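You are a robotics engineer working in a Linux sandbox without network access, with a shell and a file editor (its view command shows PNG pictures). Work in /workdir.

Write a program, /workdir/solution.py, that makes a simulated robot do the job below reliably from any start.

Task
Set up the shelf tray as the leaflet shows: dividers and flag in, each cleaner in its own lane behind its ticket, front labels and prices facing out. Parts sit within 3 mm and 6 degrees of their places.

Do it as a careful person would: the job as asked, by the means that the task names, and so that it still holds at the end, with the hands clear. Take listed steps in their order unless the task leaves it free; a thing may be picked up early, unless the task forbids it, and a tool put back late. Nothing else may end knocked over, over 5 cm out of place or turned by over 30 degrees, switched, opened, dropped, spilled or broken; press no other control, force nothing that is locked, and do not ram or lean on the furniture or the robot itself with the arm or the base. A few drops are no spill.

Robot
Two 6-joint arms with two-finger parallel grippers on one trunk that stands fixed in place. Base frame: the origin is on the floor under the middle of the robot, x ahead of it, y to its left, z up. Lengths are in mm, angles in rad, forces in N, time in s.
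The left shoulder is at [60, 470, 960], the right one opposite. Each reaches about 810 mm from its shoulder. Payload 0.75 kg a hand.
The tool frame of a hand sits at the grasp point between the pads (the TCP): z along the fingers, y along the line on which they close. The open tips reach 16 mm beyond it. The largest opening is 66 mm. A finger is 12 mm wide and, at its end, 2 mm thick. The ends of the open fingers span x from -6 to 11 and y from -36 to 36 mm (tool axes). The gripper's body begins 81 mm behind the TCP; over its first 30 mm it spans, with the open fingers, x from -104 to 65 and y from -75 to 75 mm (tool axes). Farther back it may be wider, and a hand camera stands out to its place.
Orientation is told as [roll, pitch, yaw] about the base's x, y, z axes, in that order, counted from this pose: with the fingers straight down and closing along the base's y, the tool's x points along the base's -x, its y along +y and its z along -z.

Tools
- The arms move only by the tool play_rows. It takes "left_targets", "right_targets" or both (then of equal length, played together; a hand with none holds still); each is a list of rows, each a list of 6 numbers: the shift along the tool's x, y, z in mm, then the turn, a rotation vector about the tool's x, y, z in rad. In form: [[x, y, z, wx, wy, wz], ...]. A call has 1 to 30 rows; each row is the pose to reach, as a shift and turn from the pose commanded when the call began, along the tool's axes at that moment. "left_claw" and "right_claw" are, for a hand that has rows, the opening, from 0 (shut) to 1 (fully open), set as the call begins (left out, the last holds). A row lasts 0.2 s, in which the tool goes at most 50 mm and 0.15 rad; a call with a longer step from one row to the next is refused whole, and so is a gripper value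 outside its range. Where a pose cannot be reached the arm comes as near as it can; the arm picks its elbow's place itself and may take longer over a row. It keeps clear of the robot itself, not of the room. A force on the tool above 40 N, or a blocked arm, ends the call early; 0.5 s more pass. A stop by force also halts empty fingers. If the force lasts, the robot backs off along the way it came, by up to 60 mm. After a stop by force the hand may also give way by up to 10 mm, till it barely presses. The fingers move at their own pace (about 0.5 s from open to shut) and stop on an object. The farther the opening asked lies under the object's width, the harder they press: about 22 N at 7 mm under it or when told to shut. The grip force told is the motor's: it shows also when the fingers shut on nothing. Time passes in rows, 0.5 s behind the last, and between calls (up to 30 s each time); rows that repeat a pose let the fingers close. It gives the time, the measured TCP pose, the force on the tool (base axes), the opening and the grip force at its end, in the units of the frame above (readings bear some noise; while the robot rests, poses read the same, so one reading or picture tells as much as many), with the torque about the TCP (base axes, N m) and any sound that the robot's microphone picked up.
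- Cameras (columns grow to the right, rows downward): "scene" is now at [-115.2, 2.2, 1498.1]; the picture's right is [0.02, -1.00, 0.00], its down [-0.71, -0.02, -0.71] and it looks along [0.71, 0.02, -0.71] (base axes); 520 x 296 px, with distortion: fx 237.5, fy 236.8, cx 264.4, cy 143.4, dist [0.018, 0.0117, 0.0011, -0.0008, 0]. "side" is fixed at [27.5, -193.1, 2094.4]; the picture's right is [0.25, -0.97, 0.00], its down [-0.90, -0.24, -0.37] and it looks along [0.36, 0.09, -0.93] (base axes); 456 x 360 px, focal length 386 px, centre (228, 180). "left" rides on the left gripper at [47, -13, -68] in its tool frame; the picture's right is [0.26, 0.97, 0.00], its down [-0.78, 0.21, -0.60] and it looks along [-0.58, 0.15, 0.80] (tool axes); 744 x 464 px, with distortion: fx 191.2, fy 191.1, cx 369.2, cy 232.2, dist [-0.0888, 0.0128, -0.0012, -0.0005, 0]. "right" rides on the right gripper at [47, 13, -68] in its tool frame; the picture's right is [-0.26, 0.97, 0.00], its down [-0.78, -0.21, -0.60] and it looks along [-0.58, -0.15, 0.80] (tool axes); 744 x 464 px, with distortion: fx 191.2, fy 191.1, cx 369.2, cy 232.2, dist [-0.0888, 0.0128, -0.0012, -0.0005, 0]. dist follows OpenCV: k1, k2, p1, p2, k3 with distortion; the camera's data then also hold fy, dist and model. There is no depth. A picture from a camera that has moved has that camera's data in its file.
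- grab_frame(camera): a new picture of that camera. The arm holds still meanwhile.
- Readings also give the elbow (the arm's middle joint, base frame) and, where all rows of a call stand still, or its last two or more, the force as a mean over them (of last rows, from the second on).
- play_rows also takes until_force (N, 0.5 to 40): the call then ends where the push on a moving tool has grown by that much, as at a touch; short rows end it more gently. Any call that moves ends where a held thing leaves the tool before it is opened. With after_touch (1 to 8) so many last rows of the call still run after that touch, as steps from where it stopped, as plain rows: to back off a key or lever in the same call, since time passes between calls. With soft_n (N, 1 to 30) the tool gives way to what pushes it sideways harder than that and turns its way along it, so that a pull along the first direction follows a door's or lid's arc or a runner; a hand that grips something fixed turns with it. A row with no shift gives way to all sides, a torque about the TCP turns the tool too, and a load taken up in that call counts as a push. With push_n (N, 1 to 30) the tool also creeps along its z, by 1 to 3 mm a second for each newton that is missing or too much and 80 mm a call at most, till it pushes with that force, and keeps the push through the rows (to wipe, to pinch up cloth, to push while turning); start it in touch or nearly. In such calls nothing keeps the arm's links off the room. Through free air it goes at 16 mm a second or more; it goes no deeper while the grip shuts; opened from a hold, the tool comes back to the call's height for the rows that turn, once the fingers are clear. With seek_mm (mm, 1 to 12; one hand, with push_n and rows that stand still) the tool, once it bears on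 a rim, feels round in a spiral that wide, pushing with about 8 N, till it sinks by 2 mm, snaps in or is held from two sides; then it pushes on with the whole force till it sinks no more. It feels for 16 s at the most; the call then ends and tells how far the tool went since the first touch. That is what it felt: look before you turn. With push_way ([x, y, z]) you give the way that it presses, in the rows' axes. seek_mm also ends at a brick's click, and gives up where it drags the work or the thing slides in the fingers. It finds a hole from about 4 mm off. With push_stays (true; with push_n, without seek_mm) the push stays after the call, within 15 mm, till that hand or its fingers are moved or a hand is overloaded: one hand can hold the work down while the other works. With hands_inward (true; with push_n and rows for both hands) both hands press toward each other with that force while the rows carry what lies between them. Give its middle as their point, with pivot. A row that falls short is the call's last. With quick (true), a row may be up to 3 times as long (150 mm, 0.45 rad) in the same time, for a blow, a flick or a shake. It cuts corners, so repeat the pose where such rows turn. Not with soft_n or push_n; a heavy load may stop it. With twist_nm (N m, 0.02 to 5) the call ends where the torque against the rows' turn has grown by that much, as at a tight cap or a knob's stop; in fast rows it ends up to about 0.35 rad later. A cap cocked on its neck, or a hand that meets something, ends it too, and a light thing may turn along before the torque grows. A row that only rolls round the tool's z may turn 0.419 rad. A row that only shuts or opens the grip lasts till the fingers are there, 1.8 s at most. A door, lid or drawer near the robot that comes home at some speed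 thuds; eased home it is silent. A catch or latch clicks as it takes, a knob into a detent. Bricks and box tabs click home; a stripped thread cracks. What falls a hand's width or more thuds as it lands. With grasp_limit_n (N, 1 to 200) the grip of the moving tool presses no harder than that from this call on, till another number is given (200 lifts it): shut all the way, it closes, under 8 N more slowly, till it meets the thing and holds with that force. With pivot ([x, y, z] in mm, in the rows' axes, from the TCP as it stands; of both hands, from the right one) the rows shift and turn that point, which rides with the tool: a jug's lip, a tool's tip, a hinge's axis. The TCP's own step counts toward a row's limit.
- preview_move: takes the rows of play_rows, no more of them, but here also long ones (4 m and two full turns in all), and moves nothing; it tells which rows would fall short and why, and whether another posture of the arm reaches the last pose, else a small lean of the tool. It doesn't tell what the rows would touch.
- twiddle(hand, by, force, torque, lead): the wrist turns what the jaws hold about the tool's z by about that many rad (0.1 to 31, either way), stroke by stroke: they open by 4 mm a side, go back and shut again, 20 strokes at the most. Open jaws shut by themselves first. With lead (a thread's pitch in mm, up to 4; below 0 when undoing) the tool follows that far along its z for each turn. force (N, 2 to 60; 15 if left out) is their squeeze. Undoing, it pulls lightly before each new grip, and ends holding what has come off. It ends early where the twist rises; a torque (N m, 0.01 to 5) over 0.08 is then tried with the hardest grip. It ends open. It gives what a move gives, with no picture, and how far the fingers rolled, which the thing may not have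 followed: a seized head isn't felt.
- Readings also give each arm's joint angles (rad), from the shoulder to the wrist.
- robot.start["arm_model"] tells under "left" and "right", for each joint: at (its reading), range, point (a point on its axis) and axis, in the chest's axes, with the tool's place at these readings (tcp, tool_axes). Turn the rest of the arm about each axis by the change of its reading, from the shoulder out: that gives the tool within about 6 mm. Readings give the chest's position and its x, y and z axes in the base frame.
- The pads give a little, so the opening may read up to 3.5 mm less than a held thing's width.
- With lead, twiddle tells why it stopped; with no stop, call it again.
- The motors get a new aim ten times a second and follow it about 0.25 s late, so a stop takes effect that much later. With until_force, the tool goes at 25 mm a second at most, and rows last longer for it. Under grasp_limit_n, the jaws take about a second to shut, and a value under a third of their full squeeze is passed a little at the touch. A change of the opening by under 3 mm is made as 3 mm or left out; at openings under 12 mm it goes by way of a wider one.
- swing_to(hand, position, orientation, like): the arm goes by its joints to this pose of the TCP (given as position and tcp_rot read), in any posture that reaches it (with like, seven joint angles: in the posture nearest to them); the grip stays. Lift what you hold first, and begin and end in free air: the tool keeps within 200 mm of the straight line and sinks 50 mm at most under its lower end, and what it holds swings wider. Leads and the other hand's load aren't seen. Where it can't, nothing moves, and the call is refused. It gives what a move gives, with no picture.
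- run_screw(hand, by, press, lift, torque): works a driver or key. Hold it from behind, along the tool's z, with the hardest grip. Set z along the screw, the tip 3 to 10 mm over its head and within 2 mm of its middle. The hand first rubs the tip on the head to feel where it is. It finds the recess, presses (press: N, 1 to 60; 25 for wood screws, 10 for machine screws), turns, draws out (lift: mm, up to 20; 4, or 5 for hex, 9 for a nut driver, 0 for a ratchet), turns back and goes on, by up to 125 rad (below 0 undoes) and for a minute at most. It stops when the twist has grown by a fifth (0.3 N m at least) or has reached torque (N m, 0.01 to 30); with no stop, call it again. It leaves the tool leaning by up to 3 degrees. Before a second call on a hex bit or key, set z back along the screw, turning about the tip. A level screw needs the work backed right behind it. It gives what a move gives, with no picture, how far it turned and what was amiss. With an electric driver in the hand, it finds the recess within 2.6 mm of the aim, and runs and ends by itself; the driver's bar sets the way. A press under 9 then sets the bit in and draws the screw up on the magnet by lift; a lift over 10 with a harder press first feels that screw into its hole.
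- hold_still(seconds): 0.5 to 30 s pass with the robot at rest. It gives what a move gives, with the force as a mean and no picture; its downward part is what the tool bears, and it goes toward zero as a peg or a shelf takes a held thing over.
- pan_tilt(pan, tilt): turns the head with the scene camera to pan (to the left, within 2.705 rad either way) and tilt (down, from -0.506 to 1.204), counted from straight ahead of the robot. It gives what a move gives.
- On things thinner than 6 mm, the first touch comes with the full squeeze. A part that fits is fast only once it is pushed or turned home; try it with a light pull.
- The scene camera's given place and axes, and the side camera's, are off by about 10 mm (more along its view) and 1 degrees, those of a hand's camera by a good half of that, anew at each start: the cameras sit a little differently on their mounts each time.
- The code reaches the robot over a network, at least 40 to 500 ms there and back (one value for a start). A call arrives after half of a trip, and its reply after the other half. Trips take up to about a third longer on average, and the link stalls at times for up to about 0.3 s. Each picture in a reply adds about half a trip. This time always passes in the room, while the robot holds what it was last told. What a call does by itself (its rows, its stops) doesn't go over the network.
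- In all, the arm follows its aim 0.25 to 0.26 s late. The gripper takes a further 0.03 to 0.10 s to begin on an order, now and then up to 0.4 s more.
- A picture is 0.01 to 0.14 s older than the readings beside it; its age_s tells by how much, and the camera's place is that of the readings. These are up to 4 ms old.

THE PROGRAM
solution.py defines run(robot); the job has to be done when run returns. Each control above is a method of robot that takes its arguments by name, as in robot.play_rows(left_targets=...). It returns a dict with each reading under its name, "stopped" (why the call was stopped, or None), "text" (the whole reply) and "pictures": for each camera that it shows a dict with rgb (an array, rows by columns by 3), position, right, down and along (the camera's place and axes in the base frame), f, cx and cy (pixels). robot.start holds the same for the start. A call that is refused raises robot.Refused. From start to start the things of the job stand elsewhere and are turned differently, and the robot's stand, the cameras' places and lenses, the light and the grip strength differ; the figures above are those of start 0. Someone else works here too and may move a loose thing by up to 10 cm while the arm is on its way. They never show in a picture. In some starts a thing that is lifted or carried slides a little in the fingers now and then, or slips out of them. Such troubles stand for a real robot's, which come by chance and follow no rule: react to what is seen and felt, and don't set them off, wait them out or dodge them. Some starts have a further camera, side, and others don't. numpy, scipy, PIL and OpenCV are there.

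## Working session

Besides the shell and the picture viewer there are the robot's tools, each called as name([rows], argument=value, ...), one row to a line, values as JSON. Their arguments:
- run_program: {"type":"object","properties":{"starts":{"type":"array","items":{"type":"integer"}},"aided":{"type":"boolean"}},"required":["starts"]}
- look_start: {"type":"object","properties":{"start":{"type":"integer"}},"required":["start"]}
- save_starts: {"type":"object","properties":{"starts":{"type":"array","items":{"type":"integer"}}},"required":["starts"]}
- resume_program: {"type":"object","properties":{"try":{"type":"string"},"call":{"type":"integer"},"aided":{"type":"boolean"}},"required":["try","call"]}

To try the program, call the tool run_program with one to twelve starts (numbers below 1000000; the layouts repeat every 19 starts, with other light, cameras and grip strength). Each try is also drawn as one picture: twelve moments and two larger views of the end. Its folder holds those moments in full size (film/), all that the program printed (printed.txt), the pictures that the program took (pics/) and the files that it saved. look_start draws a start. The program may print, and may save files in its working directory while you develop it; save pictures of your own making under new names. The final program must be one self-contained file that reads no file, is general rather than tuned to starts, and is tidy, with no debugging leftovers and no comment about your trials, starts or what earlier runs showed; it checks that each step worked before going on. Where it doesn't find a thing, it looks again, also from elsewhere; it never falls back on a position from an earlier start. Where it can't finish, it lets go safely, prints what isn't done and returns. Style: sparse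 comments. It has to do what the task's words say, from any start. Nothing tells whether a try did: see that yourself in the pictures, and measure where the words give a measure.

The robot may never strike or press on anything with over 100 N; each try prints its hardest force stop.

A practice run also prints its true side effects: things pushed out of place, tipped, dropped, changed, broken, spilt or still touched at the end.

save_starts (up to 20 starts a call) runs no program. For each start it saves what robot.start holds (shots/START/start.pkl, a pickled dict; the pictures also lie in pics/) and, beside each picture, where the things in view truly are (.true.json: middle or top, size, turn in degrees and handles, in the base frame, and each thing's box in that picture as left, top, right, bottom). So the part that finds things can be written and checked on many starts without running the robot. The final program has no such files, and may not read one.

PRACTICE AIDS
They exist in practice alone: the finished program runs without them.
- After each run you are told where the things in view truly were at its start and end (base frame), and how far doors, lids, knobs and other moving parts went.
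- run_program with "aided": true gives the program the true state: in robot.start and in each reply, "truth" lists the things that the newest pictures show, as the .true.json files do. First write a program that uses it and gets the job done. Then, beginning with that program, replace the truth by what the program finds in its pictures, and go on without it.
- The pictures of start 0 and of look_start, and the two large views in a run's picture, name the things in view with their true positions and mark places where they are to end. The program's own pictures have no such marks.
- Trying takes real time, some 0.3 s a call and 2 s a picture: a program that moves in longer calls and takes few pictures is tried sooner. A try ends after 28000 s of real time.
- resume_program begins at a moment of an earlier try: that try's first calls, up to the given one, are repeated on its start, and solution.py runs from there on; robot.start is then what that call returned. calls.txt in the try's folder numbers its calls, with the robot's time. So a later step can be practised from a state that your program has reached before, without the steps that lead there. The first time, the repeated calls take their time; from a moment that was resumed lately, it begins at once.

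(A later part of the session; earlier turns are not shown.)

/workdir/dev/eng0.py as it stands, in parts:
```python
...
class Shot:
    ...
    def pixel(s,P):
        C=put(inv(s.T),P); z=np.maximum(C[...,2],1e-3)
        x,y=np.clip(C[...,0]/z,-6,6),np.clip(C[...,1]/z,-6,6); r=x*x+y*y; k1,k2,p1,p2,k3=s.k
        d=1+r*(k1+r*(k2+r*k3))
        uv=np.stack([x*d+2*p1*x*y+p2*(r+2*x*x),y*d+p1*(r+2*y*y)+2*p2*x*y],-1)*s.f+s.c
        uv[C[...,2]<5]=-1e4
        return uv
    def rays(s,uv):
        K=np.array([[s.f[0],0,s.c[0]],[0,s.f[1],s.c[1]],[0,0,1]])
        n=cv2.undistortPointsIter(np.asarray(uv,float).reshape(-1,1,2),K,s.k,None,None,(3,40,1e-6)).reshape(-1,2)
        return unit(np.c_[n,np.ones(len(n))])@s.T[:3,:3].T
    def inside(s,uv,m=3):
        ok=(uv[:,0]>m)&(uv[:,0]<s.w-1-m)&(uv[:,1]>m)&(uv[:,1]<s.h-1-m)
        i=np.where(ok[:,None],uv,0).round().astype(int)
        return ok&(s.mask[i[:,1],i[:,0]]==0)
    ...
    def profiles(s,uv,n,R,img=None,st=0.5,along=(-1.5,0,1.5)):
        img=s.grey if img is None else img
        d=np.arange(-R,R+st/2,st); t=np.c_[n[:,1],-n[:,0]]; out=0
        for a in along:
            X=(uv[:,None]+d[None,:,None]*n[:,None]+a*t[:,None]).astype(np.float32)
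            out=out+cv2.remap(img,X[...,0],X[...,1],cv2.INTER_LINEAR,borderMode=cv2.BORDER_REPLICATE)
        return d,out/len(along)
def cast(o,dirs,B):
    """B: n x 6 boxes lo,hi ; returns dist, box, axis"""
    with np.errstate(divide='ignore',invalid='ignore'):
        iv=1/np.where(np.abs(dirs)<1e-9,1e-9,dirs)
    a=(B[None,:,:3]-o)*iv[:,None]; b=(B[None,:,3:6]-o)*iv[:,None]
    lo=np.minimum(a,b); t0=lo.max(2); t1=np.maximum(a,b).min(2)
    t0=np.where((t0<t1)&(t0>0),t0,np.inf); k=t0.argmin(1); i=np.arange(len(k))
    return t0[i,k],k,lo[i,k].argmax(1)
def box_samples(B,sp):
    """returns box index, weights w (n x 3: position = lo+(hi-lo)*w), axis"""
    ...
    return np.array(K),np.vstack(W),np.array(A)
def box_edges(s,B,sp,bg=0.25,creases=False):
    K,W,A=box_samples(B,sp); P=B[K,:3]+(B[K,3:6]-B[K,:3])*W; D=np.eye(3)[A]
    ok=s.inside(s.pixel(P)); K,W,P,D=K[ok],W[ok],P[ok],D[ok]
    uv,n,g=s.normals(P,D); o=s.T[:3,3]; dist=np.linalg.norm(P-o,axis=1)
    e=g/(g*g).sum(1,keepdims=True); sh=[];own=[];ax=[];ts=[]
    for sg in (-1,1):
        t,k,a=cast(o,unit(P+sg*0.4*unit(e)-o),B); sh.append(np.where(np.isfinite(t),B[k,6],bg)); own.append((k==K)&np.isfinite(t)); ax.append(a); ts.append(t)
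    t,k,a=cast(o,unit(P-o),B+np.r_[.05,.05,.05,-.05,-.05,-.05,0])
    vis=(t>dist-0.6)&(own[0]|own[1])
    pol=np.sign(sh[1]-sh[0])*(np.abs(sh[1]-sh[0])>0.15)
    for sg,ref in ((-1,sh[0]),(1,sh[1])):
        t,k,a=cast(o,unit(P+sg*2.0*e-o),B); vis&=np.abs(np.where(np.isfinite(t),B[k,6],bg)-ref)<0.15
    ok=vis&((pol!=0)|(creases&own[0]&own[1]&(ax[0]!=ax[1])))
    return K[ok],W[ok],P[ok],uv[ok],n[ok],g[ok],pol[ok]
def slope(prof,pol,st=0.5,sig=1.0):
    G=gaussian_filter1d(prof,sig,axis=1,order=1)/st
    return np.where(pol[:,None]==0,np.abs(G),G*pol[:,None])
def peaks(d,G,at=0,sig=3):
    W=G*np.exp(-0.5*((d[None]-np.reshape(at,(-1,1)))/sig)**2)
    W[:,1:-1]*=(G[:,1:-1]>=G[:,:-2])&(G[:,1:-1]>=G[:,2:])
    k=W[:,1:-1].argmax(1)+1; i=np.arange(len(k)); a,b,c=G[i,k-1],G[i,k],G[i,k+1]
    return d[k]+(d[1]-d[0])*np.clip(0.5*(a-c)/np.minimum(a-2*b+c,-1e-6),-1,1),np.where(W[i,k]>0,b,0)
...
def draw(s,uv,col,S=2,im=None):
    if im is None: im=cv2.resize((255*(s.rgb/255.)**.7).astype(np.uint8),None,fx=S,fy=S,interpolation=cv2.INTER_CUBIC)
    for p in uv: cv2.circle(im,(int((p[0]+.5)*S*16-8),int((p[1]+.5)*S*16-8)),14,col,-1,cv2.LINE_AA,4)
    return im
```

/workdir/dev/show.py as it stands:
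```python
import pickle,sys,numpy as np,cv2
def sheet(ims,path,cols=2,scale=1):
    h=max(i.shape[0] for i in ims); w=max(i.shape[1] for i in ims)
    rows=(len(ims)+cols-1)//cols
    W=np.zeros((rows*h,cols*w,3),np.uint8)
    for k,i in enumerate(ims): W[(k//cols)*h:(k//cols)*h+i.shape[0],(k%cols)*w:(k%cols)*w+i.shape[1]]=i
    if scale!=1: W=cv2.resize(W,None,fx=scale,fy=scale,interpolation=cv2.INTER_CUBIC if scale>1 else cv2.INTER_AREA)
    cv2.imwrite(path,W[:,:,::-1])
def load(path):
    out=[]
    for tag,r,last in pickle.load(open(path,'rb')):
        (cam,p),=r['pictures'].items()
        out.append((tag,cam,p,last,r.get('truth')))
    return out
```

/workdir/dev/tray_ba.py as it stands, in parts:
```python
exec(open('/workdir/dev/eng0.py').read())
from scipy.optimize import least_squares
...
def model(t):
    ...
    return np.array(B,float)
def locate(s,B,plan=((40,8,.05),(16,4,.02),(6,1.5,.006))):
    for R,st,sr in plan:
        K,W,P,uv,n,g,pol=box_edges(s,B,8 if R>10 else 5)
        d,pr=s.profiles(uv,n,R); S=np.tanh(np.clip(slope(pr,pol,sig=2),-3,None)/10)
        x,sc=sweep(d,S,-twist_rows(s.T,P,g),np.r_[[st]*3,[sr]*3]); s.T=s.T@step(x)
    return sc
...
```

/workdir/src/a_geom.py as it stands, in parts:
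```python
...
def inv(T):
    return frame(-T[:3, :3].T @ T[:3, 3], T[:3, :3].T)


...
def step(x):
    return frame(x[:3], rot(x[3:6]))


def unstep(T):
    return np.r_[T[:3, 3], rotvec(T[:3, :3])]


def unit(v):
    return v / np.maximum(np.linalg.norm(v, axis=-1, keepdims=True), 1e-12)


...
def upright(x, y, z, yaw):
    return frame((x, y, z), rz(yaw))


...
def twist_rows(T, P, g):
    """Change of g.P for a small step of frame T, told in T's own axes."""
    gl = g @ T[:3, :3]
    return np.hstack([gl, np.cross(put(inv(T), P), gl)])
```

View /workdir/tmp/a.png

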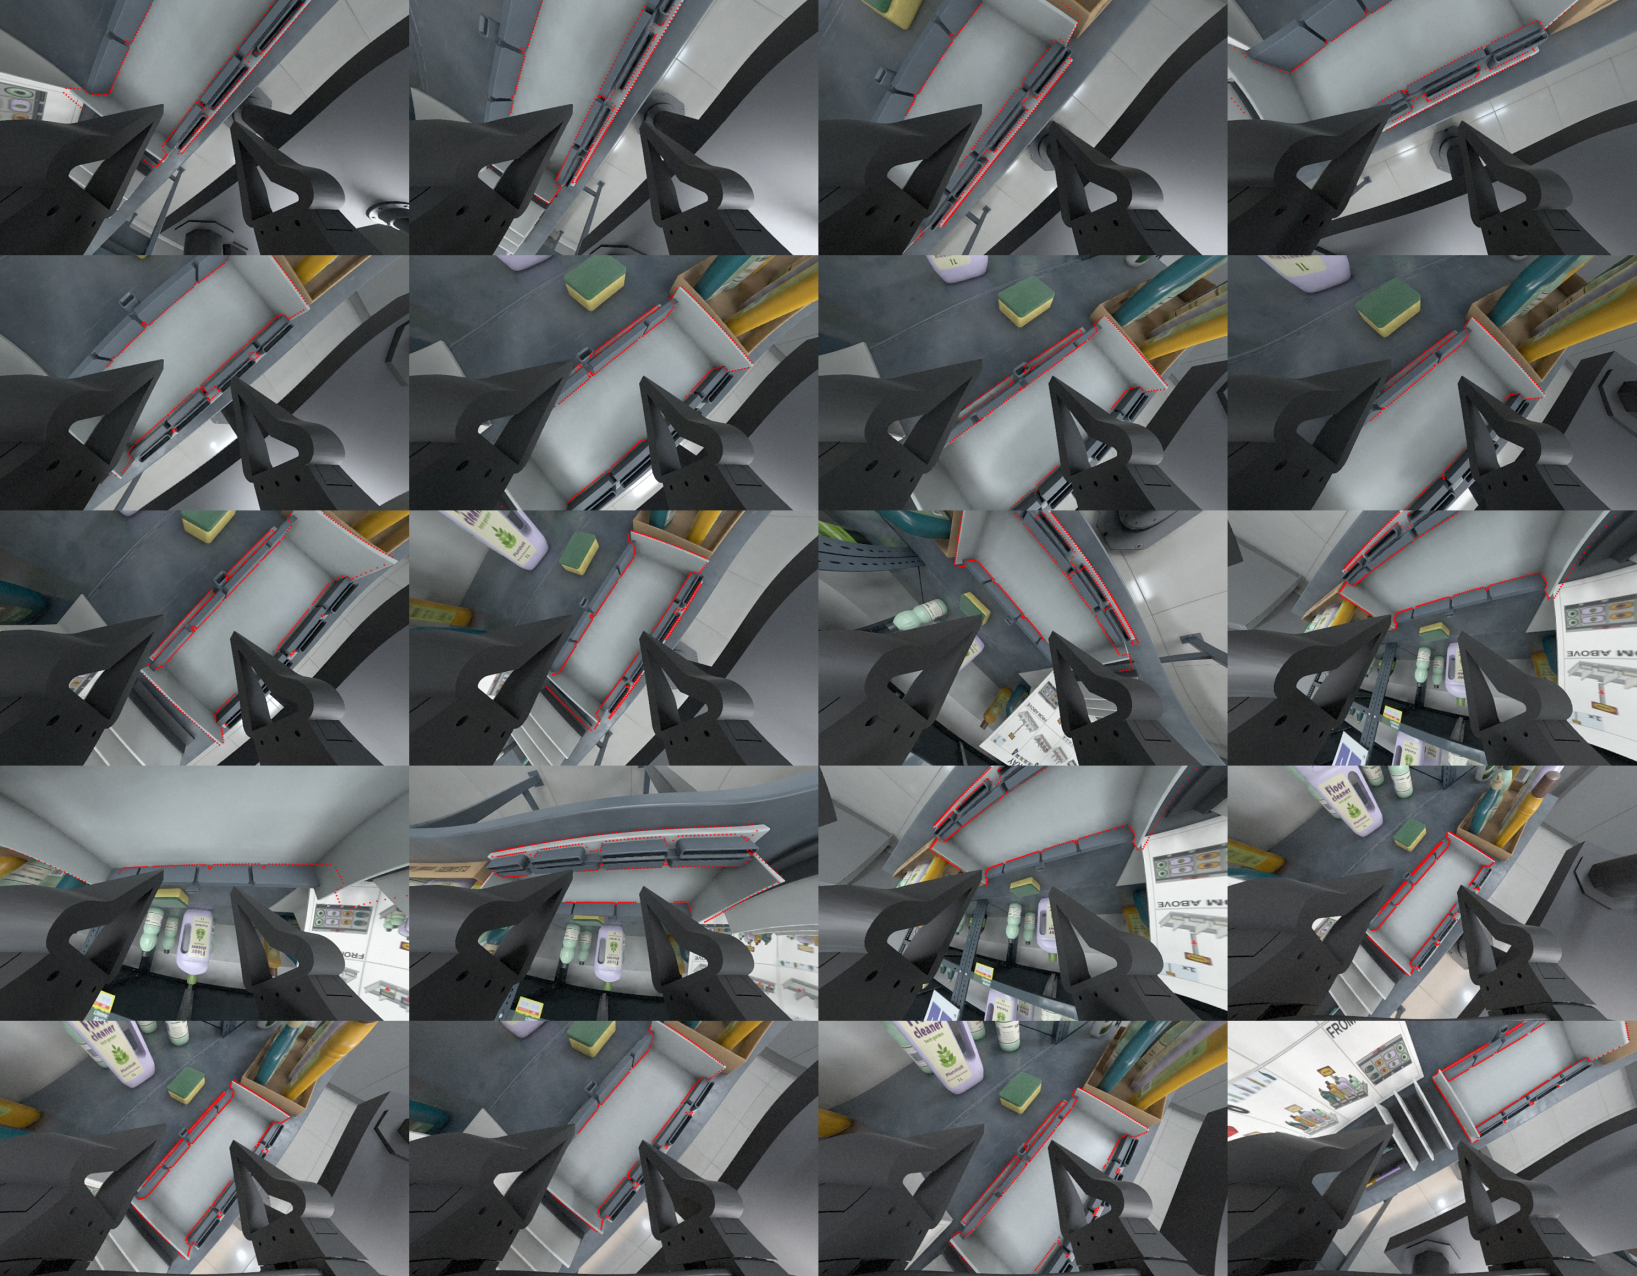

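```bash
cd /workdir; cat > dev/tray_ba2.py <<'E'
__name__='x'
exec(open('/workdir/dev/tray_ba.py').read())
SH=[];LL={}
for run,i,T,m in pickle.load(open('tmp/tray_init.pkl','rb')):
    if run not in LL: LL[run]=load(f'runs/{run}/log.pkl')
    s=Shot(LL[run][i][2]); c={'005_start5':(435,37,2),'004_start0':(494,-1,3)}[run]
    s.told=inv(upright(c[0],c[1],876,rad(c[2])))@s.T; s.T=T; s.mask=m; s.i=i; s.run=run; s.last=LL[run][i][3]; SH.append(s)
th=dict(th0); th.update(kz=45,sz=55,fz=30,pz=28,bz=7)
import os
if os.path.exists('tmp/tray_th.pkl'):
    th,Ts=pickle.load(open('tmp/tray_th.pkl','rb'))
    for s,T in zip(SH,Ts): s.T=T
    sched=[3,2,2,1.5,1,1,1,1]
else: sched=[0,6,6,5,4,0,4,3,3,0,3,2,2,1.5,1,1,1]
fixed=['bv','bu','wz']
keys=[k for k in th if k not in fixed]
for it,sig in enumerate(sched):
    B=model(th)
    if sig==0:
        for s in SH: s.T=s.told.copy(); locate(s,B)
        continue
    dB=[model({**th,k:th[k]+1})-B for k in keys]; nk=len(keys)
    H=np.zeros((nk+6*len(SH),)*2); b=np.zeros(len(H)); rs=[]
    for j,s in enumerate(SH):
        K,W,P,uv,n,g,pol=box_edges(s,B,2.5,creases=sig<2.5)
        d,pr=s.profiles(uv,n,max(4,sig*3)); r,st=peaks(d,slope(pr,pol),0,sig*1.5)
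        Jt=np.stack([((D[K,:3]+(D[K,3:6]-D[K,:3])*W)*g).sum(1) for D in dB],1)
        J=np.hstack([Jt,-twist_rows(s.T,P,g)]); w=np.clip(st/8,0,1)**2/(1+(r/(sig*.5))**2)/np.maximum(1,np.linalg.norm(g,axis=1)/2)**2
        ix=np.r_[np.arange(nk),nk+6*j+np.arange(6)]
        H[np.ix_(ix,ix)]+=(J*w[:,None]).T@J; b[ix]+=J.T@(w*r); rs.append(np.median(np.abs(r[st>4])))
        e=unstep(inv(s.T)@s.told); pw=1/np.r_[[8.]*3,[.03]*3]**2; H[ix[nk:],ix[nk:]]+=pw; b[ix[nk:]]+=pw*e
    H[np.arange(nk),np.arange(nk)]+=.05
    x=np.linalg.solve(H,b)
    for k,v in zip(keys,x): th[k]+=v
    for j,s in enumerate(SH): s.T=s.T@step(x[nk+6*j:nk+6*j+6])
sd=np.sqrt(np.diag(np.linalg.inv(H)))
print({k:(round(float(th[k]),2),round(float(v),2)) for k,v in zip(keys,sd)}); print(np.array(rs))
for s in SH:
    e=unstep(inv(s.told)@s.T); print(s.i,e[:3],np.degrees(e[3:]))
pickle.dump((th,[s.T for s in SH]),open('tmp/tray_th.pkl','wb'))
def allE(s):
    B=model(th); K,W,A=box_samples(B,2.5); P=B[K,:3]+(B[K,3:6]-B[K,:3])*W; o=s.T[:3,3]
    t,k,a=cast(o,unit(P-o),B+np.r_[.05,.05,.05,-.05,-.05,-.05,0]); uv=s.pixel(P); return uv[(t>np.linalg.norm(P-o,axis=1)-.6)&s.inside(uv)]
sheet([draw(SH[i],allE(SH[i]),(255,0,0),2)[a:a+520,b:b+800] for i,a,b in ((1,0,200),(6,150,520),(13,180,600),(3,0,400))],'tmp/a.png',2)
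E
rm -f tmp/tray_th.pkl; time python3 dev/tray_ba2.py
```

```text
{'bz': (8.57, 0.08), 'wu': (75.12, 0.05), 'wi': (161.49, 0.16), 'wo': (162.05, 0.18), 'ri': (62.19, 0.03), 'ro': (73.19, 0.04), 'fz': (25.82, 0.09), 'kz': (39.04, 0.08), 'd1': (80.65, 0.28), 'd2': (2.36, 0.26), 'd3': (-90.91, 0.32), 'sw': (0.33, 0.24), 'pu': (82.48, 0.03), 'pt': (2.26, 0.03), 'pw': (32.94, 0.13), 'pz': (27.84, 0.12), 'p1': (121.75, 0.25), 'p2': (42.86, 0.22), 'p3': (-43.54, 0.21), 'p4': (-129.4, 0.49), 'su': (80.65, 0.3), 'st': (4.66, 0.27), 'sv': (9.55, 0.26), 'sz': (46.2, 0.41)}
[0.5  0.4  0.33 0.36 0.7  0.22 0.83 0.25 0.35 0.13 0.43 0.31 0.2  0.56 0.42 0.24 0.32 0.14 0.36 0.46]
19 [ 0.86 -6.87  0.46] [-1.86  0.2   1.02]
20 [ 0.29 -3.1   3.46] [-1.53 -0.42  0.94]
21 [ 0.66 -5.03  2.72] [-1.44 -0.6   0.76]
22 [-0.45 -7.09  0.48] [-1.83 -0.95  0.56]
23 [-0.12 -5.61  2.82] [-1.16 -0.26  1.14]
24 [ 0.89 -3.99  1.34] [-1.15 -0.71  0.74]
25 [ 2.5  -4.16 -0.74] [-1.39 -1.27  0.38]
26 [-0.47 -3.34  0.76] [-1.1  -0.63  0.66]
27 [ 3.59 -4.17  1.26] [-1.01 -0.57  0.97]
28 [ 2.24 -3.55  3.5 ] [-1.39 -0.32  0.92]
29 [ 9.13 -3.4   2.12] [-0.4  -0.09  1.38]
30 [ 6.29 -8.08 -1.52] [-0.15 -0.01  1.31]
31 [ 7.54 -7.16 11.08] [ 1.01 -2.56  0.41]
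32 [ 6.19 -3.23  0.1 ] [0.8  0.59 1.47]
33 [ 4.51 -8.88 -2.16] [-0.37  0.2   1.47]
1 [ 3.89 -0.63 -4.37] [ 0.22  0.59 -0.17]
2 [ 1.43  1.14 -5.18] [ 0.62  0.84 -0.37]
3 [ 1.03  0.24 -5.59] [ 0.68  1.34 -0.24]
6 [ 1.36 -0.29 -6.1 ] [ 0.37  0.71 -0.43]
7 [ 1.6   0.13 -5.5 ] [0.33 1.47 0.17]
real	0m20.832s
user	0m28.355s
sys	0m0.582s
```

View /workdir/tmp/a.png

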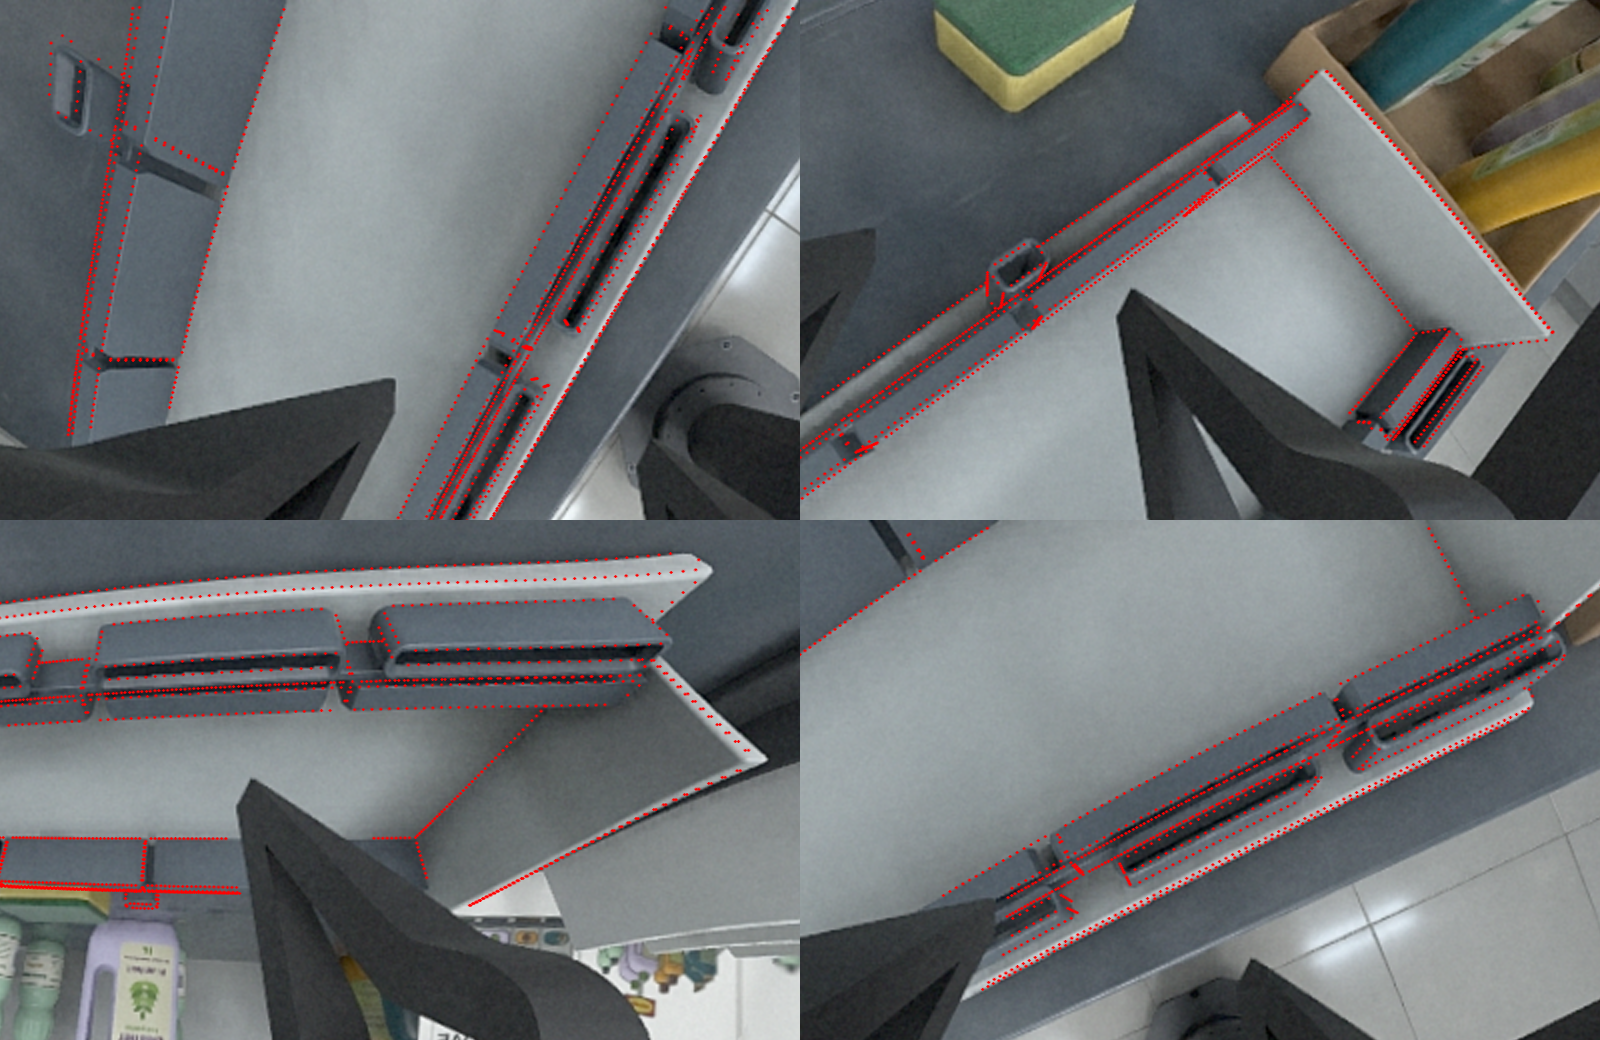

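```bash
cd /workdir; python3 - <<'E'
s=open('dev/eng0.py').read()
s=s.replace("np.where(np.isfinite(t),B[k,6],bg)","np.where(np.isfinite(t),B[k,6+a],bg)")
s=s.replace("B+np.r_[.05,.05,.05,-.05,-.05,-.05,0]","B[:,:6]+np.r_[.05,.05,.05,-.05,-.05,-.05]")
s=s.replace("P+sg*2.0*e-o","P+sg*1.5*e-o")
open('dev/eng0.py','w').write(s)
s=open('dev/tray_ba.py').read()
a=s.index('th0='); b=s.index('def locate')
s=s[:a]+'''th0=dict(bu=91,bv=167.5,bz=6,wu=74,wi=161.5,wt=4,wz=57,ri=62,ro=74,fz=27,kz=38,d1=79,d2=7.5,d3=-95.5,sw=2.4,pu=80.5,pt=5,pw=33,pz=25,p1=121.5,p2=43,p3=-44,p4=-129.5,su=82.5,st=6,sv=9,sz=48)
def model(t):
    Li,Mi=[.8]*3,[.4]*3
    B=[[-t['bu'],-t['bv'],0,t['bu'],t['bv'],t['bz'],*Li]]
    for sg in (-1,1):
        v=sorted([sg*t['wi'],sg*(t['wi']+t['wt'])]); B.append([-t['wu'],v[0],t['bz'],t['wu'],v[1],t['wz'],*Li])
        u=sorted([sg*t['ri'],sg*t['ro']]); cuts=[t['wi']+t['sw'],t['d1'],t['d2'],t['d3'],-t['wi']-t['sw']]
        z=t['kz'] if sg>0 else t['fz']
        for a,b in zip(cuts,cuts[1:]): B.append([u[0],b+t['sw'],t['bz'],u[1],a-t['sw'],z,.4,.2,.4])
        u=sorted([sg*(t['ro']-2.5),sg*(t['ro']-.01)]); B.append([u[0],-t['wi'],t['bz'],u[1],t['wi'],z-.01,.2 if sg>0 else .3,.2,.4])
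    for k in '1234': B.append([-t['pu']-t['pt'],t['p'+k]-t['pw'],t['bz'],-t['pu']+t['pt'],t['p'+k]+t['pw'],t['pz'],*Mi])
    B.append([t['su']-t['st'],-t['sv'],t['bz'],t['su']+t['st'],t['sv'],t['sz'],*Mi])
    return np.array(B,float)
'''+s[b:]
open('dev/tray_ba.py','w').write(s)
s=open('dev/tray_ba2.py').read()
s=s.replace("; th.update(kz=45,sz=55,fz=30,pz=28,bz=7)","").replace("fixed=['bv','bu','wz']","fixed=sys.argv[1].split(',')").replace("creases=sig<2.5","creases=False").replace("B+np.r_[.05,.05,.05,-.05,-.05,-.05,0]","B[:,:6]+np.r_[.05,.05,.05,-.05,-.05,-.05]").replace("[0,6,6,5,4,0,4,3,3,0,3,2,2,1.5,1,1,1]","[0,4,4,3,3,0,3,2,2,1.5,1,1,1]")
s=s.replace("for s in SH:\n    e=unstep(inv(s.told)@s.T); print(s.i,e[:3],np.degrees(e[3:]))\n","")
open('dev/tray_ba2.py','w').write(s)
E
rm -f tmp/tray_th.pkl; python3 dev/tray_ba2.py bv,bu,wz,wt,sw,pt,st,sv;  python3 dev/tray_ba2.py bv,bu,wz
```

```text
{'bz': (11.56, 0.11), 'wu': (74.73, 0.07), 'wi': (161.93, 0.11), 'ri': (62.37, 0.04), 'ro': (74.43, 0.07), 'fz': (28.08, 0.12), 'kz': (39.49, 0.13), 'd1': (79.69, 0.12), 'd2': (7.48, 0.12), 'd3': (-95.01, 0.13), 'pu': (80.8, 0.05), 'pw': (34.13, 0.14), 'pz': (22.74, 0.22), 'p1': (122.79, 0.27), 'p2': (43.96, 0.21), 'p3': (-44.67, 0.23), 'p4': (-130.4, 0.32), 'su': (81.06, 0.24), 'sz': (49.29, 0.42)}
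[0.35 0.27 0.28 0.2  0.39 0.26 0.7  0.29 0.22 0.29 0.26 0.19 0.21 0.47 0.25 0.21 0.21 0.16 0.52 0.31]
{'bz': (9.56, 0.15), 'wu': (75.19, 0.06), 'wi': (162.52, 0.12), 'wt': (1.09, 0.18), 'ri': (62.38, 0.04), 'ro': (73.7, 0.05), 'fz': (26.19, 0.15), 'kz': (38.16, 0.16), 'd1': (79.29, 0.12), 'd2': (7.02, 0.12), 'd3': (-95.33, 0.13), 'sw': (2.72, 0.05), 'pu': (82.5, 0.04), 'pt': (3.33, 0.04), 'pw': (33.9, 0.16), 'pz': (21.39, 0.23), 'p1': (122.4, 0.29), 'p2': (43.29, 0.25), 'p3': (-44.76, 0.29), 'p4': (-130.45, 0.39), 'su': (82.13, 0.24), 'st': (4.3, 0.24), 'sv': (9.39, 0.18), 'sz': (47.97, 0.51)}
[0.27 0.37 0.36 0.22 0.43 0.41 0.71 0.42 0.34 0.36 0.27 0.25 0.23 0.38 0.26 0.23 0.24 0.14 0.27 0.32]
```

View /workdir/tmp/a.png

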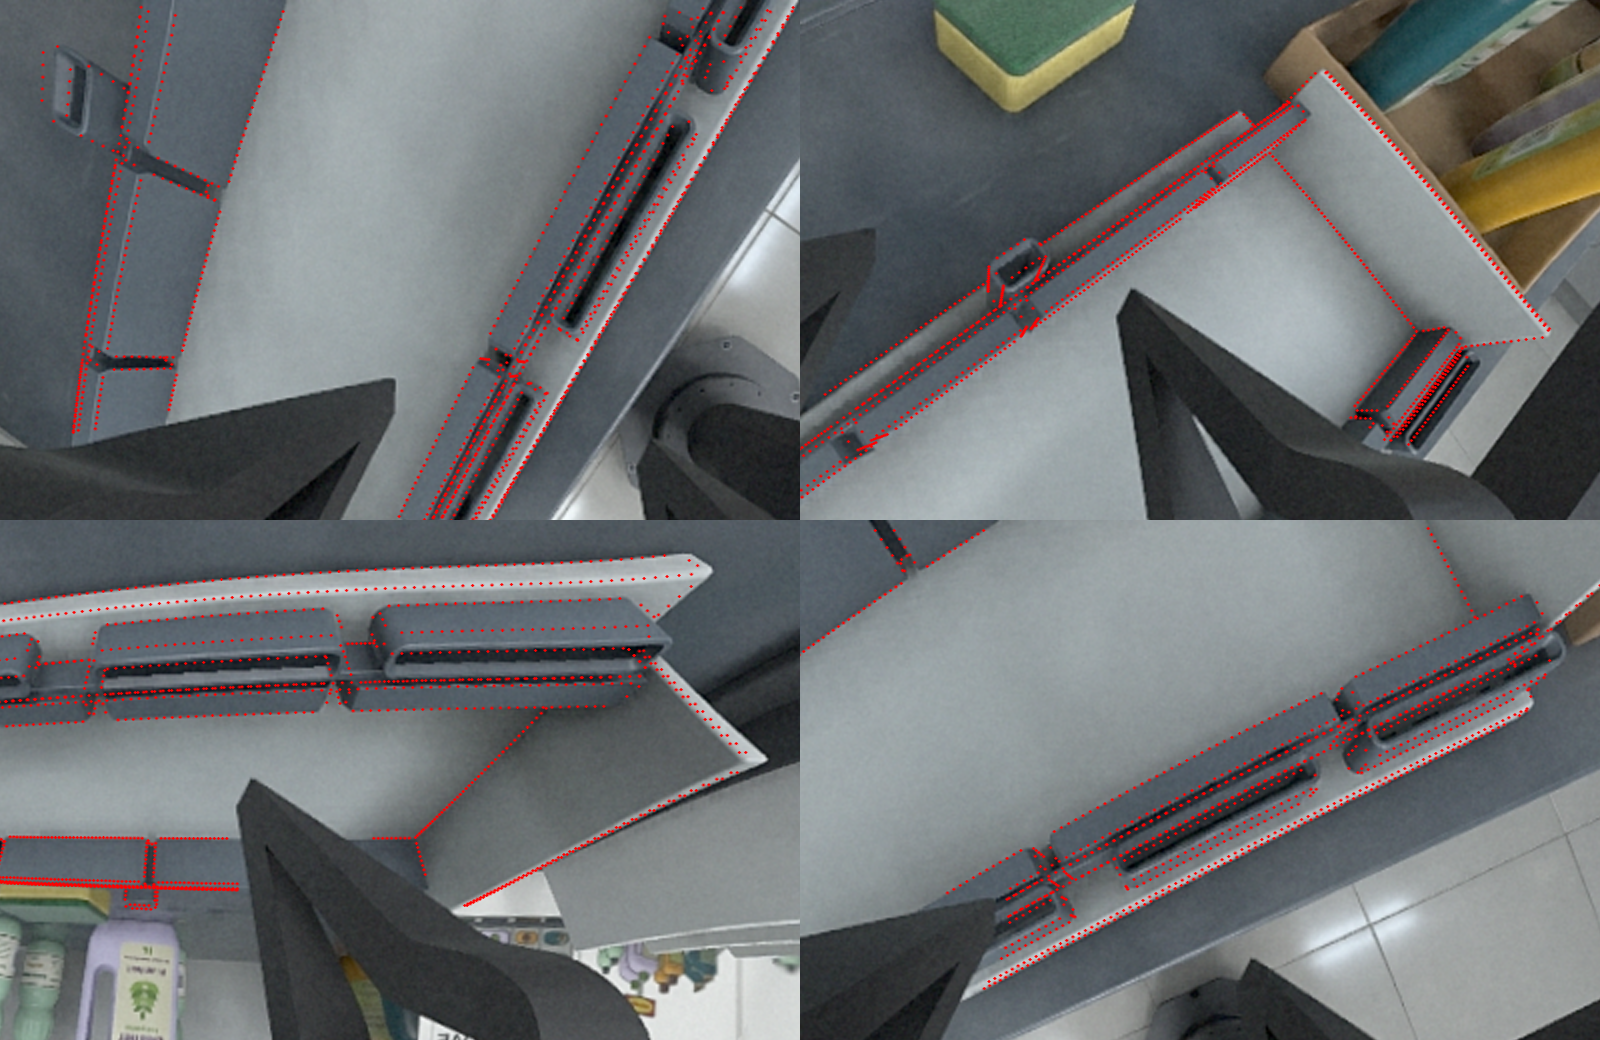

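```bash
cd /workdir; cat > dev/sfm.py <<'E'
exec(open('/workdir/dev/eng0.py').read())
from scipy.optimize import least_squares
from scipy.sparse import lil_matrix
def sfm(SH,gate=25,verbose=True,sp=6.,sr=.02):
    sift=cv2.SIFT_create(contrastThreshold=0.012,edgeThreshold=7); F=[]
    for s in SH:
        g=cv2.resize((255*(s.rgb.mean(2)/255)**.7).astype(np.uint8),None,fx=2,fy=2,interpolation=cv2.INTER_CUBIC)
        kp,de=sift.detectAndCompute(g,cv2.resize(1-s.mask,None,fx=2,fy=2,interpolation=0))
        keep=[i for i,k in enumerate(kp) if 4<k.size<28]
        uv=np.array([kp[i].pt for i in keep]); uv=(uv-.25+.5)/2-.5; de=np.sqrt(de[keep]/de[keep].sum(1,keepdims=True))
        F.append((uv,de.astype(np.float32),s.rays(uv)@s.T[:3,:3]))
    cand={}
    for a in range(len(SH)):
        for b in range(a):
            D=F[a][1]@F[b][1].T; j=D.argmax(1); i=np.arange(len(j)); m=D[i,j].copy(); back=D.argmax(0)[j]==i; D[i,j]=0
            ok=back&(np.sqrt(2-2*np.minimum(m,1))<.8*np.sqrt(2-2*D.max(1)))
            if ok.sum()>4: cand[a,b]=(i[ok],j[ok])
    def epi(Ts):
        out=[]
        for (a,b),(i,j) in cand.items():
            ra=F[a][2][i]@Ts[a][:3,:3].T; rb=F[b][2][j]@Ts[b][:3,:3].T; t=unit(Ts[a][:3,3]-Ts[b][:3,3])
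            na,nb=np.cross(t,ra),np.cross(t,rb)
            out.append(250*(na*rb).sum(1)/np.sqrt((na*na).sum(1)+(nb*nb).sum(1)+1e-4))
        return np.concatenate(out)
    own=np.concatenate([np.tile([a,b],(len(i),1)) for (a,b),(i,j) in cand.items()])
    n=len(SH)
    for sig in (8,8,4,4,2,2,1,1,.5,.5,.4,.4):
        Ts=[s.T for s in SH]; r=epi(Ts); J=np.zeros((len(r),6*n))
        for a in range(n):
            for k in range(6):
                e=np.zeros(6); e[k]=1e-2 if k<3 else 1e-4; T2=list(Ts); T2[a]=Ts[a]@step(e)
                sub={key:v for key,v in cand.items() if a in key}; full=cand; cand=sub
                m=(own==a).any(1)
                if m.any(): J[m,6*a+k]=(epi(T2)-r[m])/e[k]
                cand=full
        w=1/(1+(r/sig)**2)**2/sig**2*.3; H=(J*w[:,None]).T@J; g=-J.T@(w*r)
        pw=np.tile(1/np.r_[[sp]*3,[sr]*3]**2,n); H+=np.diag(pw); g+=pw*np.concatenate([unstep(inv(s.T)@s.told) for s in SH])
        x=np.linalg.solve(H,g)
        for a,s in enumerate(SH): s.T=s.T@step(x[6*a:6*a+6])
    r=epi([s.T for s in SH]); good=np.abs(r)<.7
    if verbose: print(len(r),good.sum(),np.std(r[good]),[int((good&(own==a).any(1)).sum()) for a in range(n)])
    return H
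def static_mask(L,side):
    op=[l[2]['rgb'].mean(2) for l in L if l[1]==side and l[3][side+'_finger_gap']>65]
    m=(np.percentile(op,85,axis=0)<100).astype(np.uint8); m[:170]=0
    m=cv2.dilate(cv2.morphologyEx(m,cv2.MORPH_CLOSE,np.ones((15,15))),np.ones((11,11)))
    m[300:,:200]=1; m[380:,450:]=1; return m
if __name__=='__main__':
    L=load('runs/005_start5/log.pkl'); m=static_mask(L,'left'); SH=[]
    for i in range(19,47):
        s=Shot(L[i][2]); s.mask=m; s.i=i; SH.append(s)
    H=sfm(SH)
    for s in SH:
        e=unstep(inv(s.told)@s.T); print(s.i,e[:3],np.degrees(e[3:]))
    pickle.dump(([s.T for s in SH],H,m),open('tmp/sfm5.pkl','wb'))
E
time python3 dev/sfm.py
```

```text
14278 6783 0.24109840446125796 [45, 83, 55, 49, 75, 71, 74, 73, 66, 123, 321, 454, 310, 204, 469, 661, 804, 822, 619, 221, 26, 29, 554, 713, 1491, 1675, 1802, 1677]
19 [ 2.17 -3.75 -4.74] [0.14 0.16 0.53]
20 [-0.66 -3.9  -2.68] [ 0.12 -0.04  0.17]
21 [-2.49 -3.73 -3.43] [ 0.04 -0.54  0.12]
22 [ 0.25 -6.71 -1.92] [ 0.48 -0.16 -0.19]
23 [ 0.96 -2.18 -3.29] [ 0.39 -0.29  0.47]
24 [ 0.73 -3.34 -1.2 ] [ 0.06 -0.31  0.34]
25 [ 0.89 -2.23 -1.39] [ 0.26 -0.26  0.3 ]
26 [ 0.22 -2.02 -2.56] [ 0.36 -0.55  0.34]
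27 [ 2.72 -2.06  0.49] [ 0.17 -0.02  0.45]
28 [ 1.52 -1.02  0.94] [ 0.05 -0.14  0.17]
29 [ 1.03  1.47 -1.09] [-0.28  0.39  0.89]
30 [ 6.66  0.99 -0.89] [-0.08 -0.09  0.52]
31 [ 3.95  2.54 -0.51] [0.17 0.29 0.47]
32 [ 3.09  1.31 -0.19] [-0.15  0.39  0.71]
33 [ 5.92  0.62 -1.04] [-0.14 -0.03  0.52]
34 [ 3.6  -0.95 -2.69] [ 0.28 -0.57  0.29]
35 [ 1.46 -2.64 -3.82] [ 0.56 -0.64  0.16]
36 [ 0.15 -4.09 -3.98] [0.17 0.19 0.  ]
37 [ 1.88 -4.38 -1.97] [ 0.3  -0.56  0.04]
38 [ 6.96 -2.28  2.13] [-0.24  0.62  0.8 ]
39 [ 4.78 -2.36  0.27] [-0.06  0.38 -0.  ]
40 [0.62 0.44 1.45] [0.19 0.42 0.6 ]
41 [ 5.84 -3.49 -0.  ] [-0.39  0.27  0.78]
42 [ 4.15 -2.61 -1.37] [ 0.18 -0.35  0.23]
43 [ 4.46 -2.56 -1.54] [0.04 0.62 0.76]
44 [ 5.19 -2.14 -1.07] [-0.07  0.72  0.86]
45 [ 5.1  -2.21 -1.59] [0.09 0.61 0.74]
46 [ 5.14 -2.39 -1.63] [0.17 0.56 0.71]
real	0m15.276s
user	0m17.808s
sys	0m2.718s
```

```bash
cd /workdir; cat > dev/tray_ba3.py <<'E'
__name__='x'
exec(open('/workdir/dev/tray_ba.py').read())
L=load('runs/005_start5/log.pkl'); Ts,H0,m=pickle.load(open('tmp/sfm5.pkl','rb'))
SH=[]
for i,T in zip(range(19,47),Ts):
    s=Shot(L[i][2]); s.mask=m; s.i=i; s.T0=T; s.W=T.copy(); SH.append(s)
th=dict(th0); th.update(kz=36,fz=26,pz=26,wz=55,sz=55)
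Tt=upright(435,37,876,rad(2))
import os
sched=[8,8,6,6,5,4,4,3,3,2,2,1.5,1,1,1]
if os.path.exists('tmp/tray_th3.pkl'):
    th,Tt,Ws=pickle.load(open('tmp/tray_th3.pkl','rb')); sched=[2,2,1.5,1,1,1,1]
    for s,W in zip(SH,Ws): s.W=W
for a in sys.argv[2:]: k,v=a.split('='); th[k]=float(v)
fixed=sys.argv[1].split(','); keys=[k for k in th if k not in fixed]
for it,sig in enumerate(sched):
    B=model(th); dB=[model({**th,k:th[k]+1})-B for k in keys]; nk=len(keys)
    H=np.zeros((nk+6+6*len(SH),)*2); b=np.zeros(len(H)); rs=[]
    for j,s in enumerate(SH):
        s.T=inv(Tt)@s.W
        if s.i>33: continue
        K,W,P,uv,n,g,pol=box_edges(s,B,2.5,creases=sig<2.5)
        d,pr=s.profiles(uv,n,max(4,sig*3)); r,st=peaks(d,slope(pr,pol),0,sig*1.5)
        Jt=np.stack([((D[K,:3]+(D[K,3:6]-D[K,:3])*W)*g).sum(1) for D in dB],1)
        J=np.hstack([Jt,twist_rows(np.eye(4),P,g),-twist_rows(s.T,P,g)]); w=np.clip(st/8,0,1)**2/(1+(r/(sig*.5))**2)/np.maximum(1,np.linalg.norm(g,axis=1)/2)**2/sig**2*np.where(pol==0,.3,1)
        ix=np.r_[np.arange(nk+6),nk+6+6*j+np.arange(6)]
        H[np.ix_(ix,ix)]+=(J*w[:,None]).T@J; b[ix]+=J.T@(w*r); rs.append(np.median(np.abs(r[st>4])))
    H[nk+6:,nk+6:]+=H0; b[nk+6:]+=H0@np.concatenate([unstep(inv(s.W)@s.T0) for s in SH])
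    H[np.arange(nk),np.arange(nk)]+=.05 if sig<5 else 100
    x=np.linalg.solve(H,b)
    for k,v in zip(keys,x): th[k]+=v
    Tt=Tt@step(x[nk:nk+6])
    for j,s in enumerate(SH): s.W=s.W@step(x[nk+6+6*j:nk+12+6*j]); s.T=inv(Tt)@s.W
sd=np.sqrt(np.diag(np.linalg.inv(H)))
print({k:(round(float(th[k]),2),round(float(v),2)) for k,v in zip(keys,sd)}); print(np.array(rs)); print(unstep(Tt))
pickle.dump((th,Tt,[s.W for s in SH]),open('tmp/tray_th3.pkl','wb'))
def allE(s):
    B=model(th); K,W,A=box_samples(B,2.5); P=B[K,:3]+(B[K,3:6]-B[K,:3])*W; o=s.T[:3,3]
    t,k,a=cast(o,unit(P-o),B[:,:6]+np.r_[.05,.05,.05,-.05,-.05,-.05]); uv=s.pixel(P); return uv[(t>np.linalg.norm(P-o,axis=1)-.6)&s.inside(uv)]
sheet([draw(SH[i],allE(SH[i]),(255,0,0),2)[a:a+450,b:b+800] for i,a,b in ((1,0,200),(6,150,520),(13,180,600),(3,0,400))],'tmp/a.png',2)
E
rm -f tmp/tray_th3.pkl; python3 dev/tray_ba3.py bv,bu,wt,sw,pt,st,sv,bz;  python3 dev/tray_ba3.py bv,bu,wt,pt,st,sv
```

```text
{'wu': (74.57, 0.07), 'wi': (161.78, 0.12), 'wz': (51.26, 0.11), 'ri': (62.93, 0.05), 'ro': (73.08, 0.04), 'fz': (22.13, 0.12), 'kz': (35.78, 0.09), 'd1': (79.05, 0.13), 'd2': (6.86, 0.13), 'd3': (-95.3, 0.15), 'pu': (84.06, 0.03), 'pw': (36.18, 0.21), 'pz': (8.7, 0.19), 'p1': (125.34, 0.45), 'p2': (45.49, 0.34), 'p3': (-47.58, 0.3), 'p4': (-133.03, 0.41), 'su': (80.75, 0.26), 'sz': (43.23, 0.34)}
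[0.27 0.42 0.32 0.76 0.95 0.39 0.62 0.39 0.65 0.48 0.21 0.27 0.29 0.68 0.3 ]
[436.61  33.61 884.73  -0.01  -0.01   0.04]
{'bz': (7.78, 0.15), 'wu': (74.53, 0.07), 'wi': (161.6, 0.12), 'wz': (52.99, 0.19), 'ri': (62.51, 0.05), 'ro': (73.01, 0.05), 'fz': (24.48, 0.18), 'kz': (37.2, 0.18), 'd1': (78.95, 0.13), 'd2': (6.93, 0.12), 'd3': (-95.01, 0.14), 'sw': (2.65, 0.05), 'pu': (84.18, 0.03), 'pw': (36.54, 0.21), 'pz': (9.5, 0.32), 'p1': (125.48, 0.46), 'p2': (45.78, 0.3), 'p3': (-47.66, 0.3), 'p4': (-133.08, 0.42), 'su': (80.86, 0.27), 'sz': (44.43, 0.39)}
[0.27 0.37 0.29 0.71 1.15 0.27 0.63 0.35 0.44 0.42 0.21 0.27 0.31 0.56 0.32]
[436.72  33.62 883.35  -0.01  -0.01   0.04]
```

View /workdir/tmp/a.png

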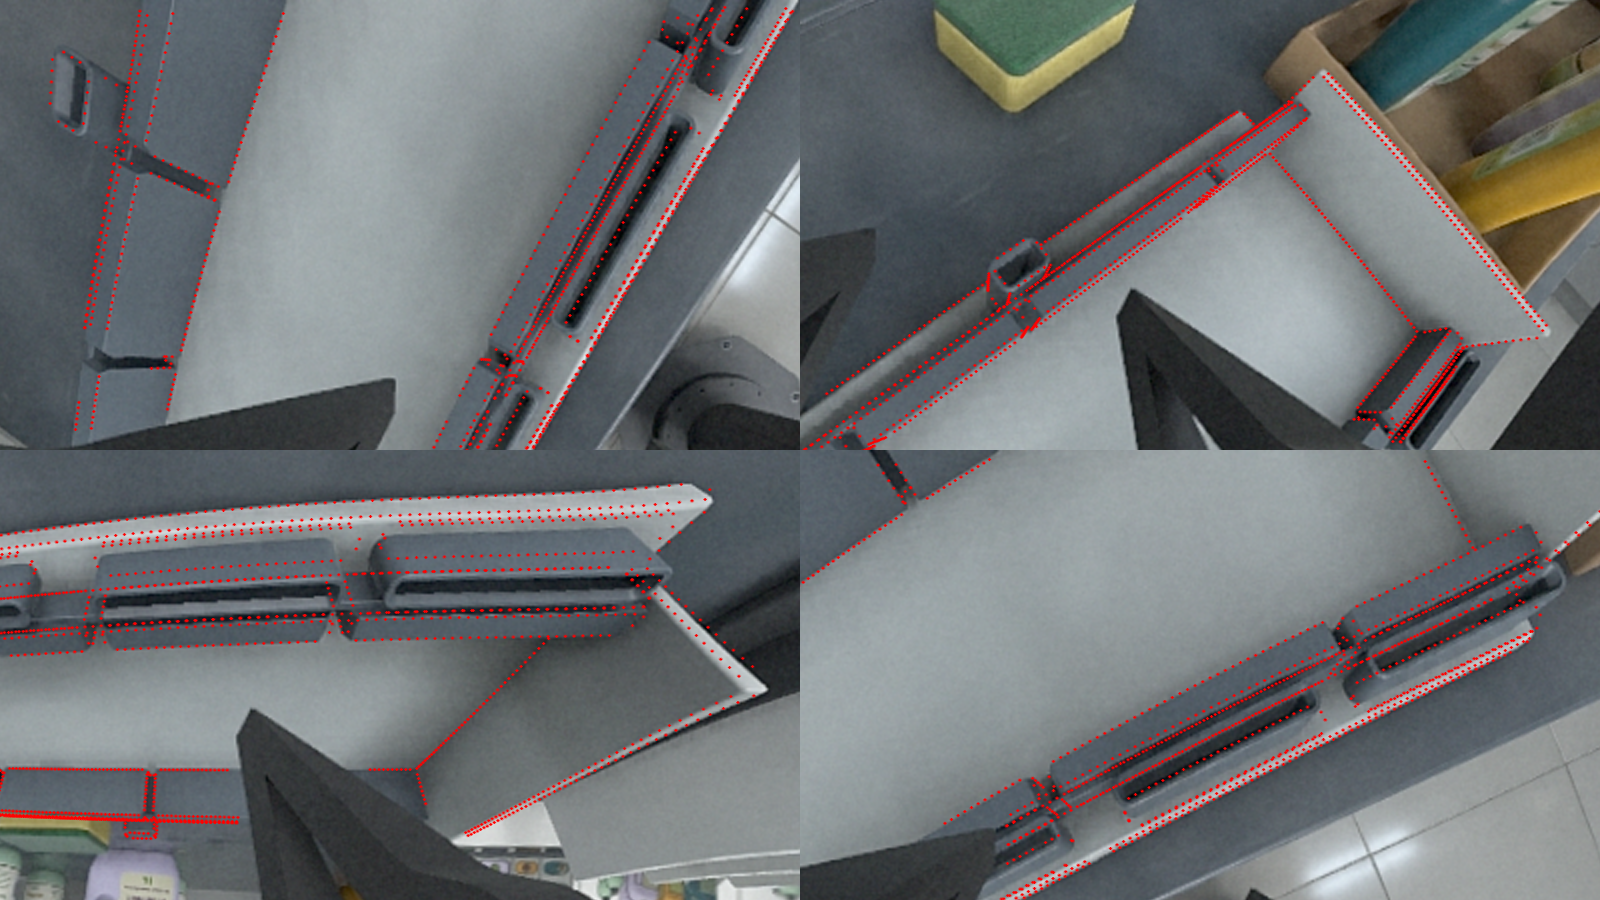

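```bash
cd /workdir; cat > dev/zoom.py <<'E'
import sys; sys.path.insert(0,'/workdir/dev')
from show import *
def zoom(rgb,x0,y0,w,h,s,top=200,tick=20):
    im=(255*np.clip(rgb[y0:y0+h,x0:x0+w]/float(top),0,1)**0.7).astype(np.uint8)
    im=cv2.resize(im,None,fx=s,fy=s,interpolation=cv2.INTER_CUBIC)
    for x in range(-(-x0//tick)*tick,x0+w,tick):
        X=int((x-x0+.5)*s); cv2.putText(im,str(x),(X-13,12),0,.42,(255,255,0),1)
        for y in range(-(-y0//tick)*tick,y0+h,tick): cv2.circle(im,(X,int((y-y0+.5)*s)),1,(255,0,0),-1)
    for y in range(-(-y0//tick)*tick,y0+h,tick): cv2.putText(im,str(y),(1,int((y-y0+.5)*s)+4),0,.42,(255,255,0),1)
    return im
E
cat > tmp/t.py <<'E'
__name__='x'
exec(open('/workdir/dev/tray_ba.py').read())
L=load('runs/005_start5/log.pkl'); th,Tt,Ws=pickle.load(open('tmp/tray_th3.pkl','rb'))
def rect(i,z,u0,u1,v0,v1,S=5):
    s=Shot(L[i][2]); s.T=inv(Tt)@Ws[i-19]
    v,u=np.meshgrid(np.arange(v1,v0,-1/S),np.arange(u1,u0,-1/S)); uv=s.pixel(np.stack([u,v,0*u+z],-1)).astype(np.float32)
    im=cv2.remap(s.rgb,uv[...,0],uv[...,1],cv2.INTER_CUBIC); im=(255*np.clip(im/190.,0,1)**.7).astype(np.uint8)
    for vv in range(-160,170,10):
        if v0<vv<v1:
            for uu in range(-100,100,5):
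                if u0<uu<u1: cv2.circle(im,(int((v1-vv)*S),int((u1-uu)*S)),1,(255,0,0) if uu%10 or vv%20 else (255,255,0),-1)
            if vv%20==0: cv2.putText(im,str(vv),(int((v1-vv)*S)-12,10),0,.4,(255,255,0),1)
    for uu in range(-100,100,10):
        if u0<uu<u1: cv2.putText(im,str(uu),(0,int((u1-uu)*S)+4),0,.4,(255,255,0),1)
    cv2.putText(im,f'{i} z{z} c{s.T[:3,3].round()}',(40,im.shape[0]-4),0,.45,(0,255,255),1)
    return im
sheet([rect(i,26,-95,-57,-170,170,4.6) for i in (19,20,22,23,24,27,29,32)],'tmp/a.png',1)
E
python3 tmp/t.py
```

```text
(no output)
```

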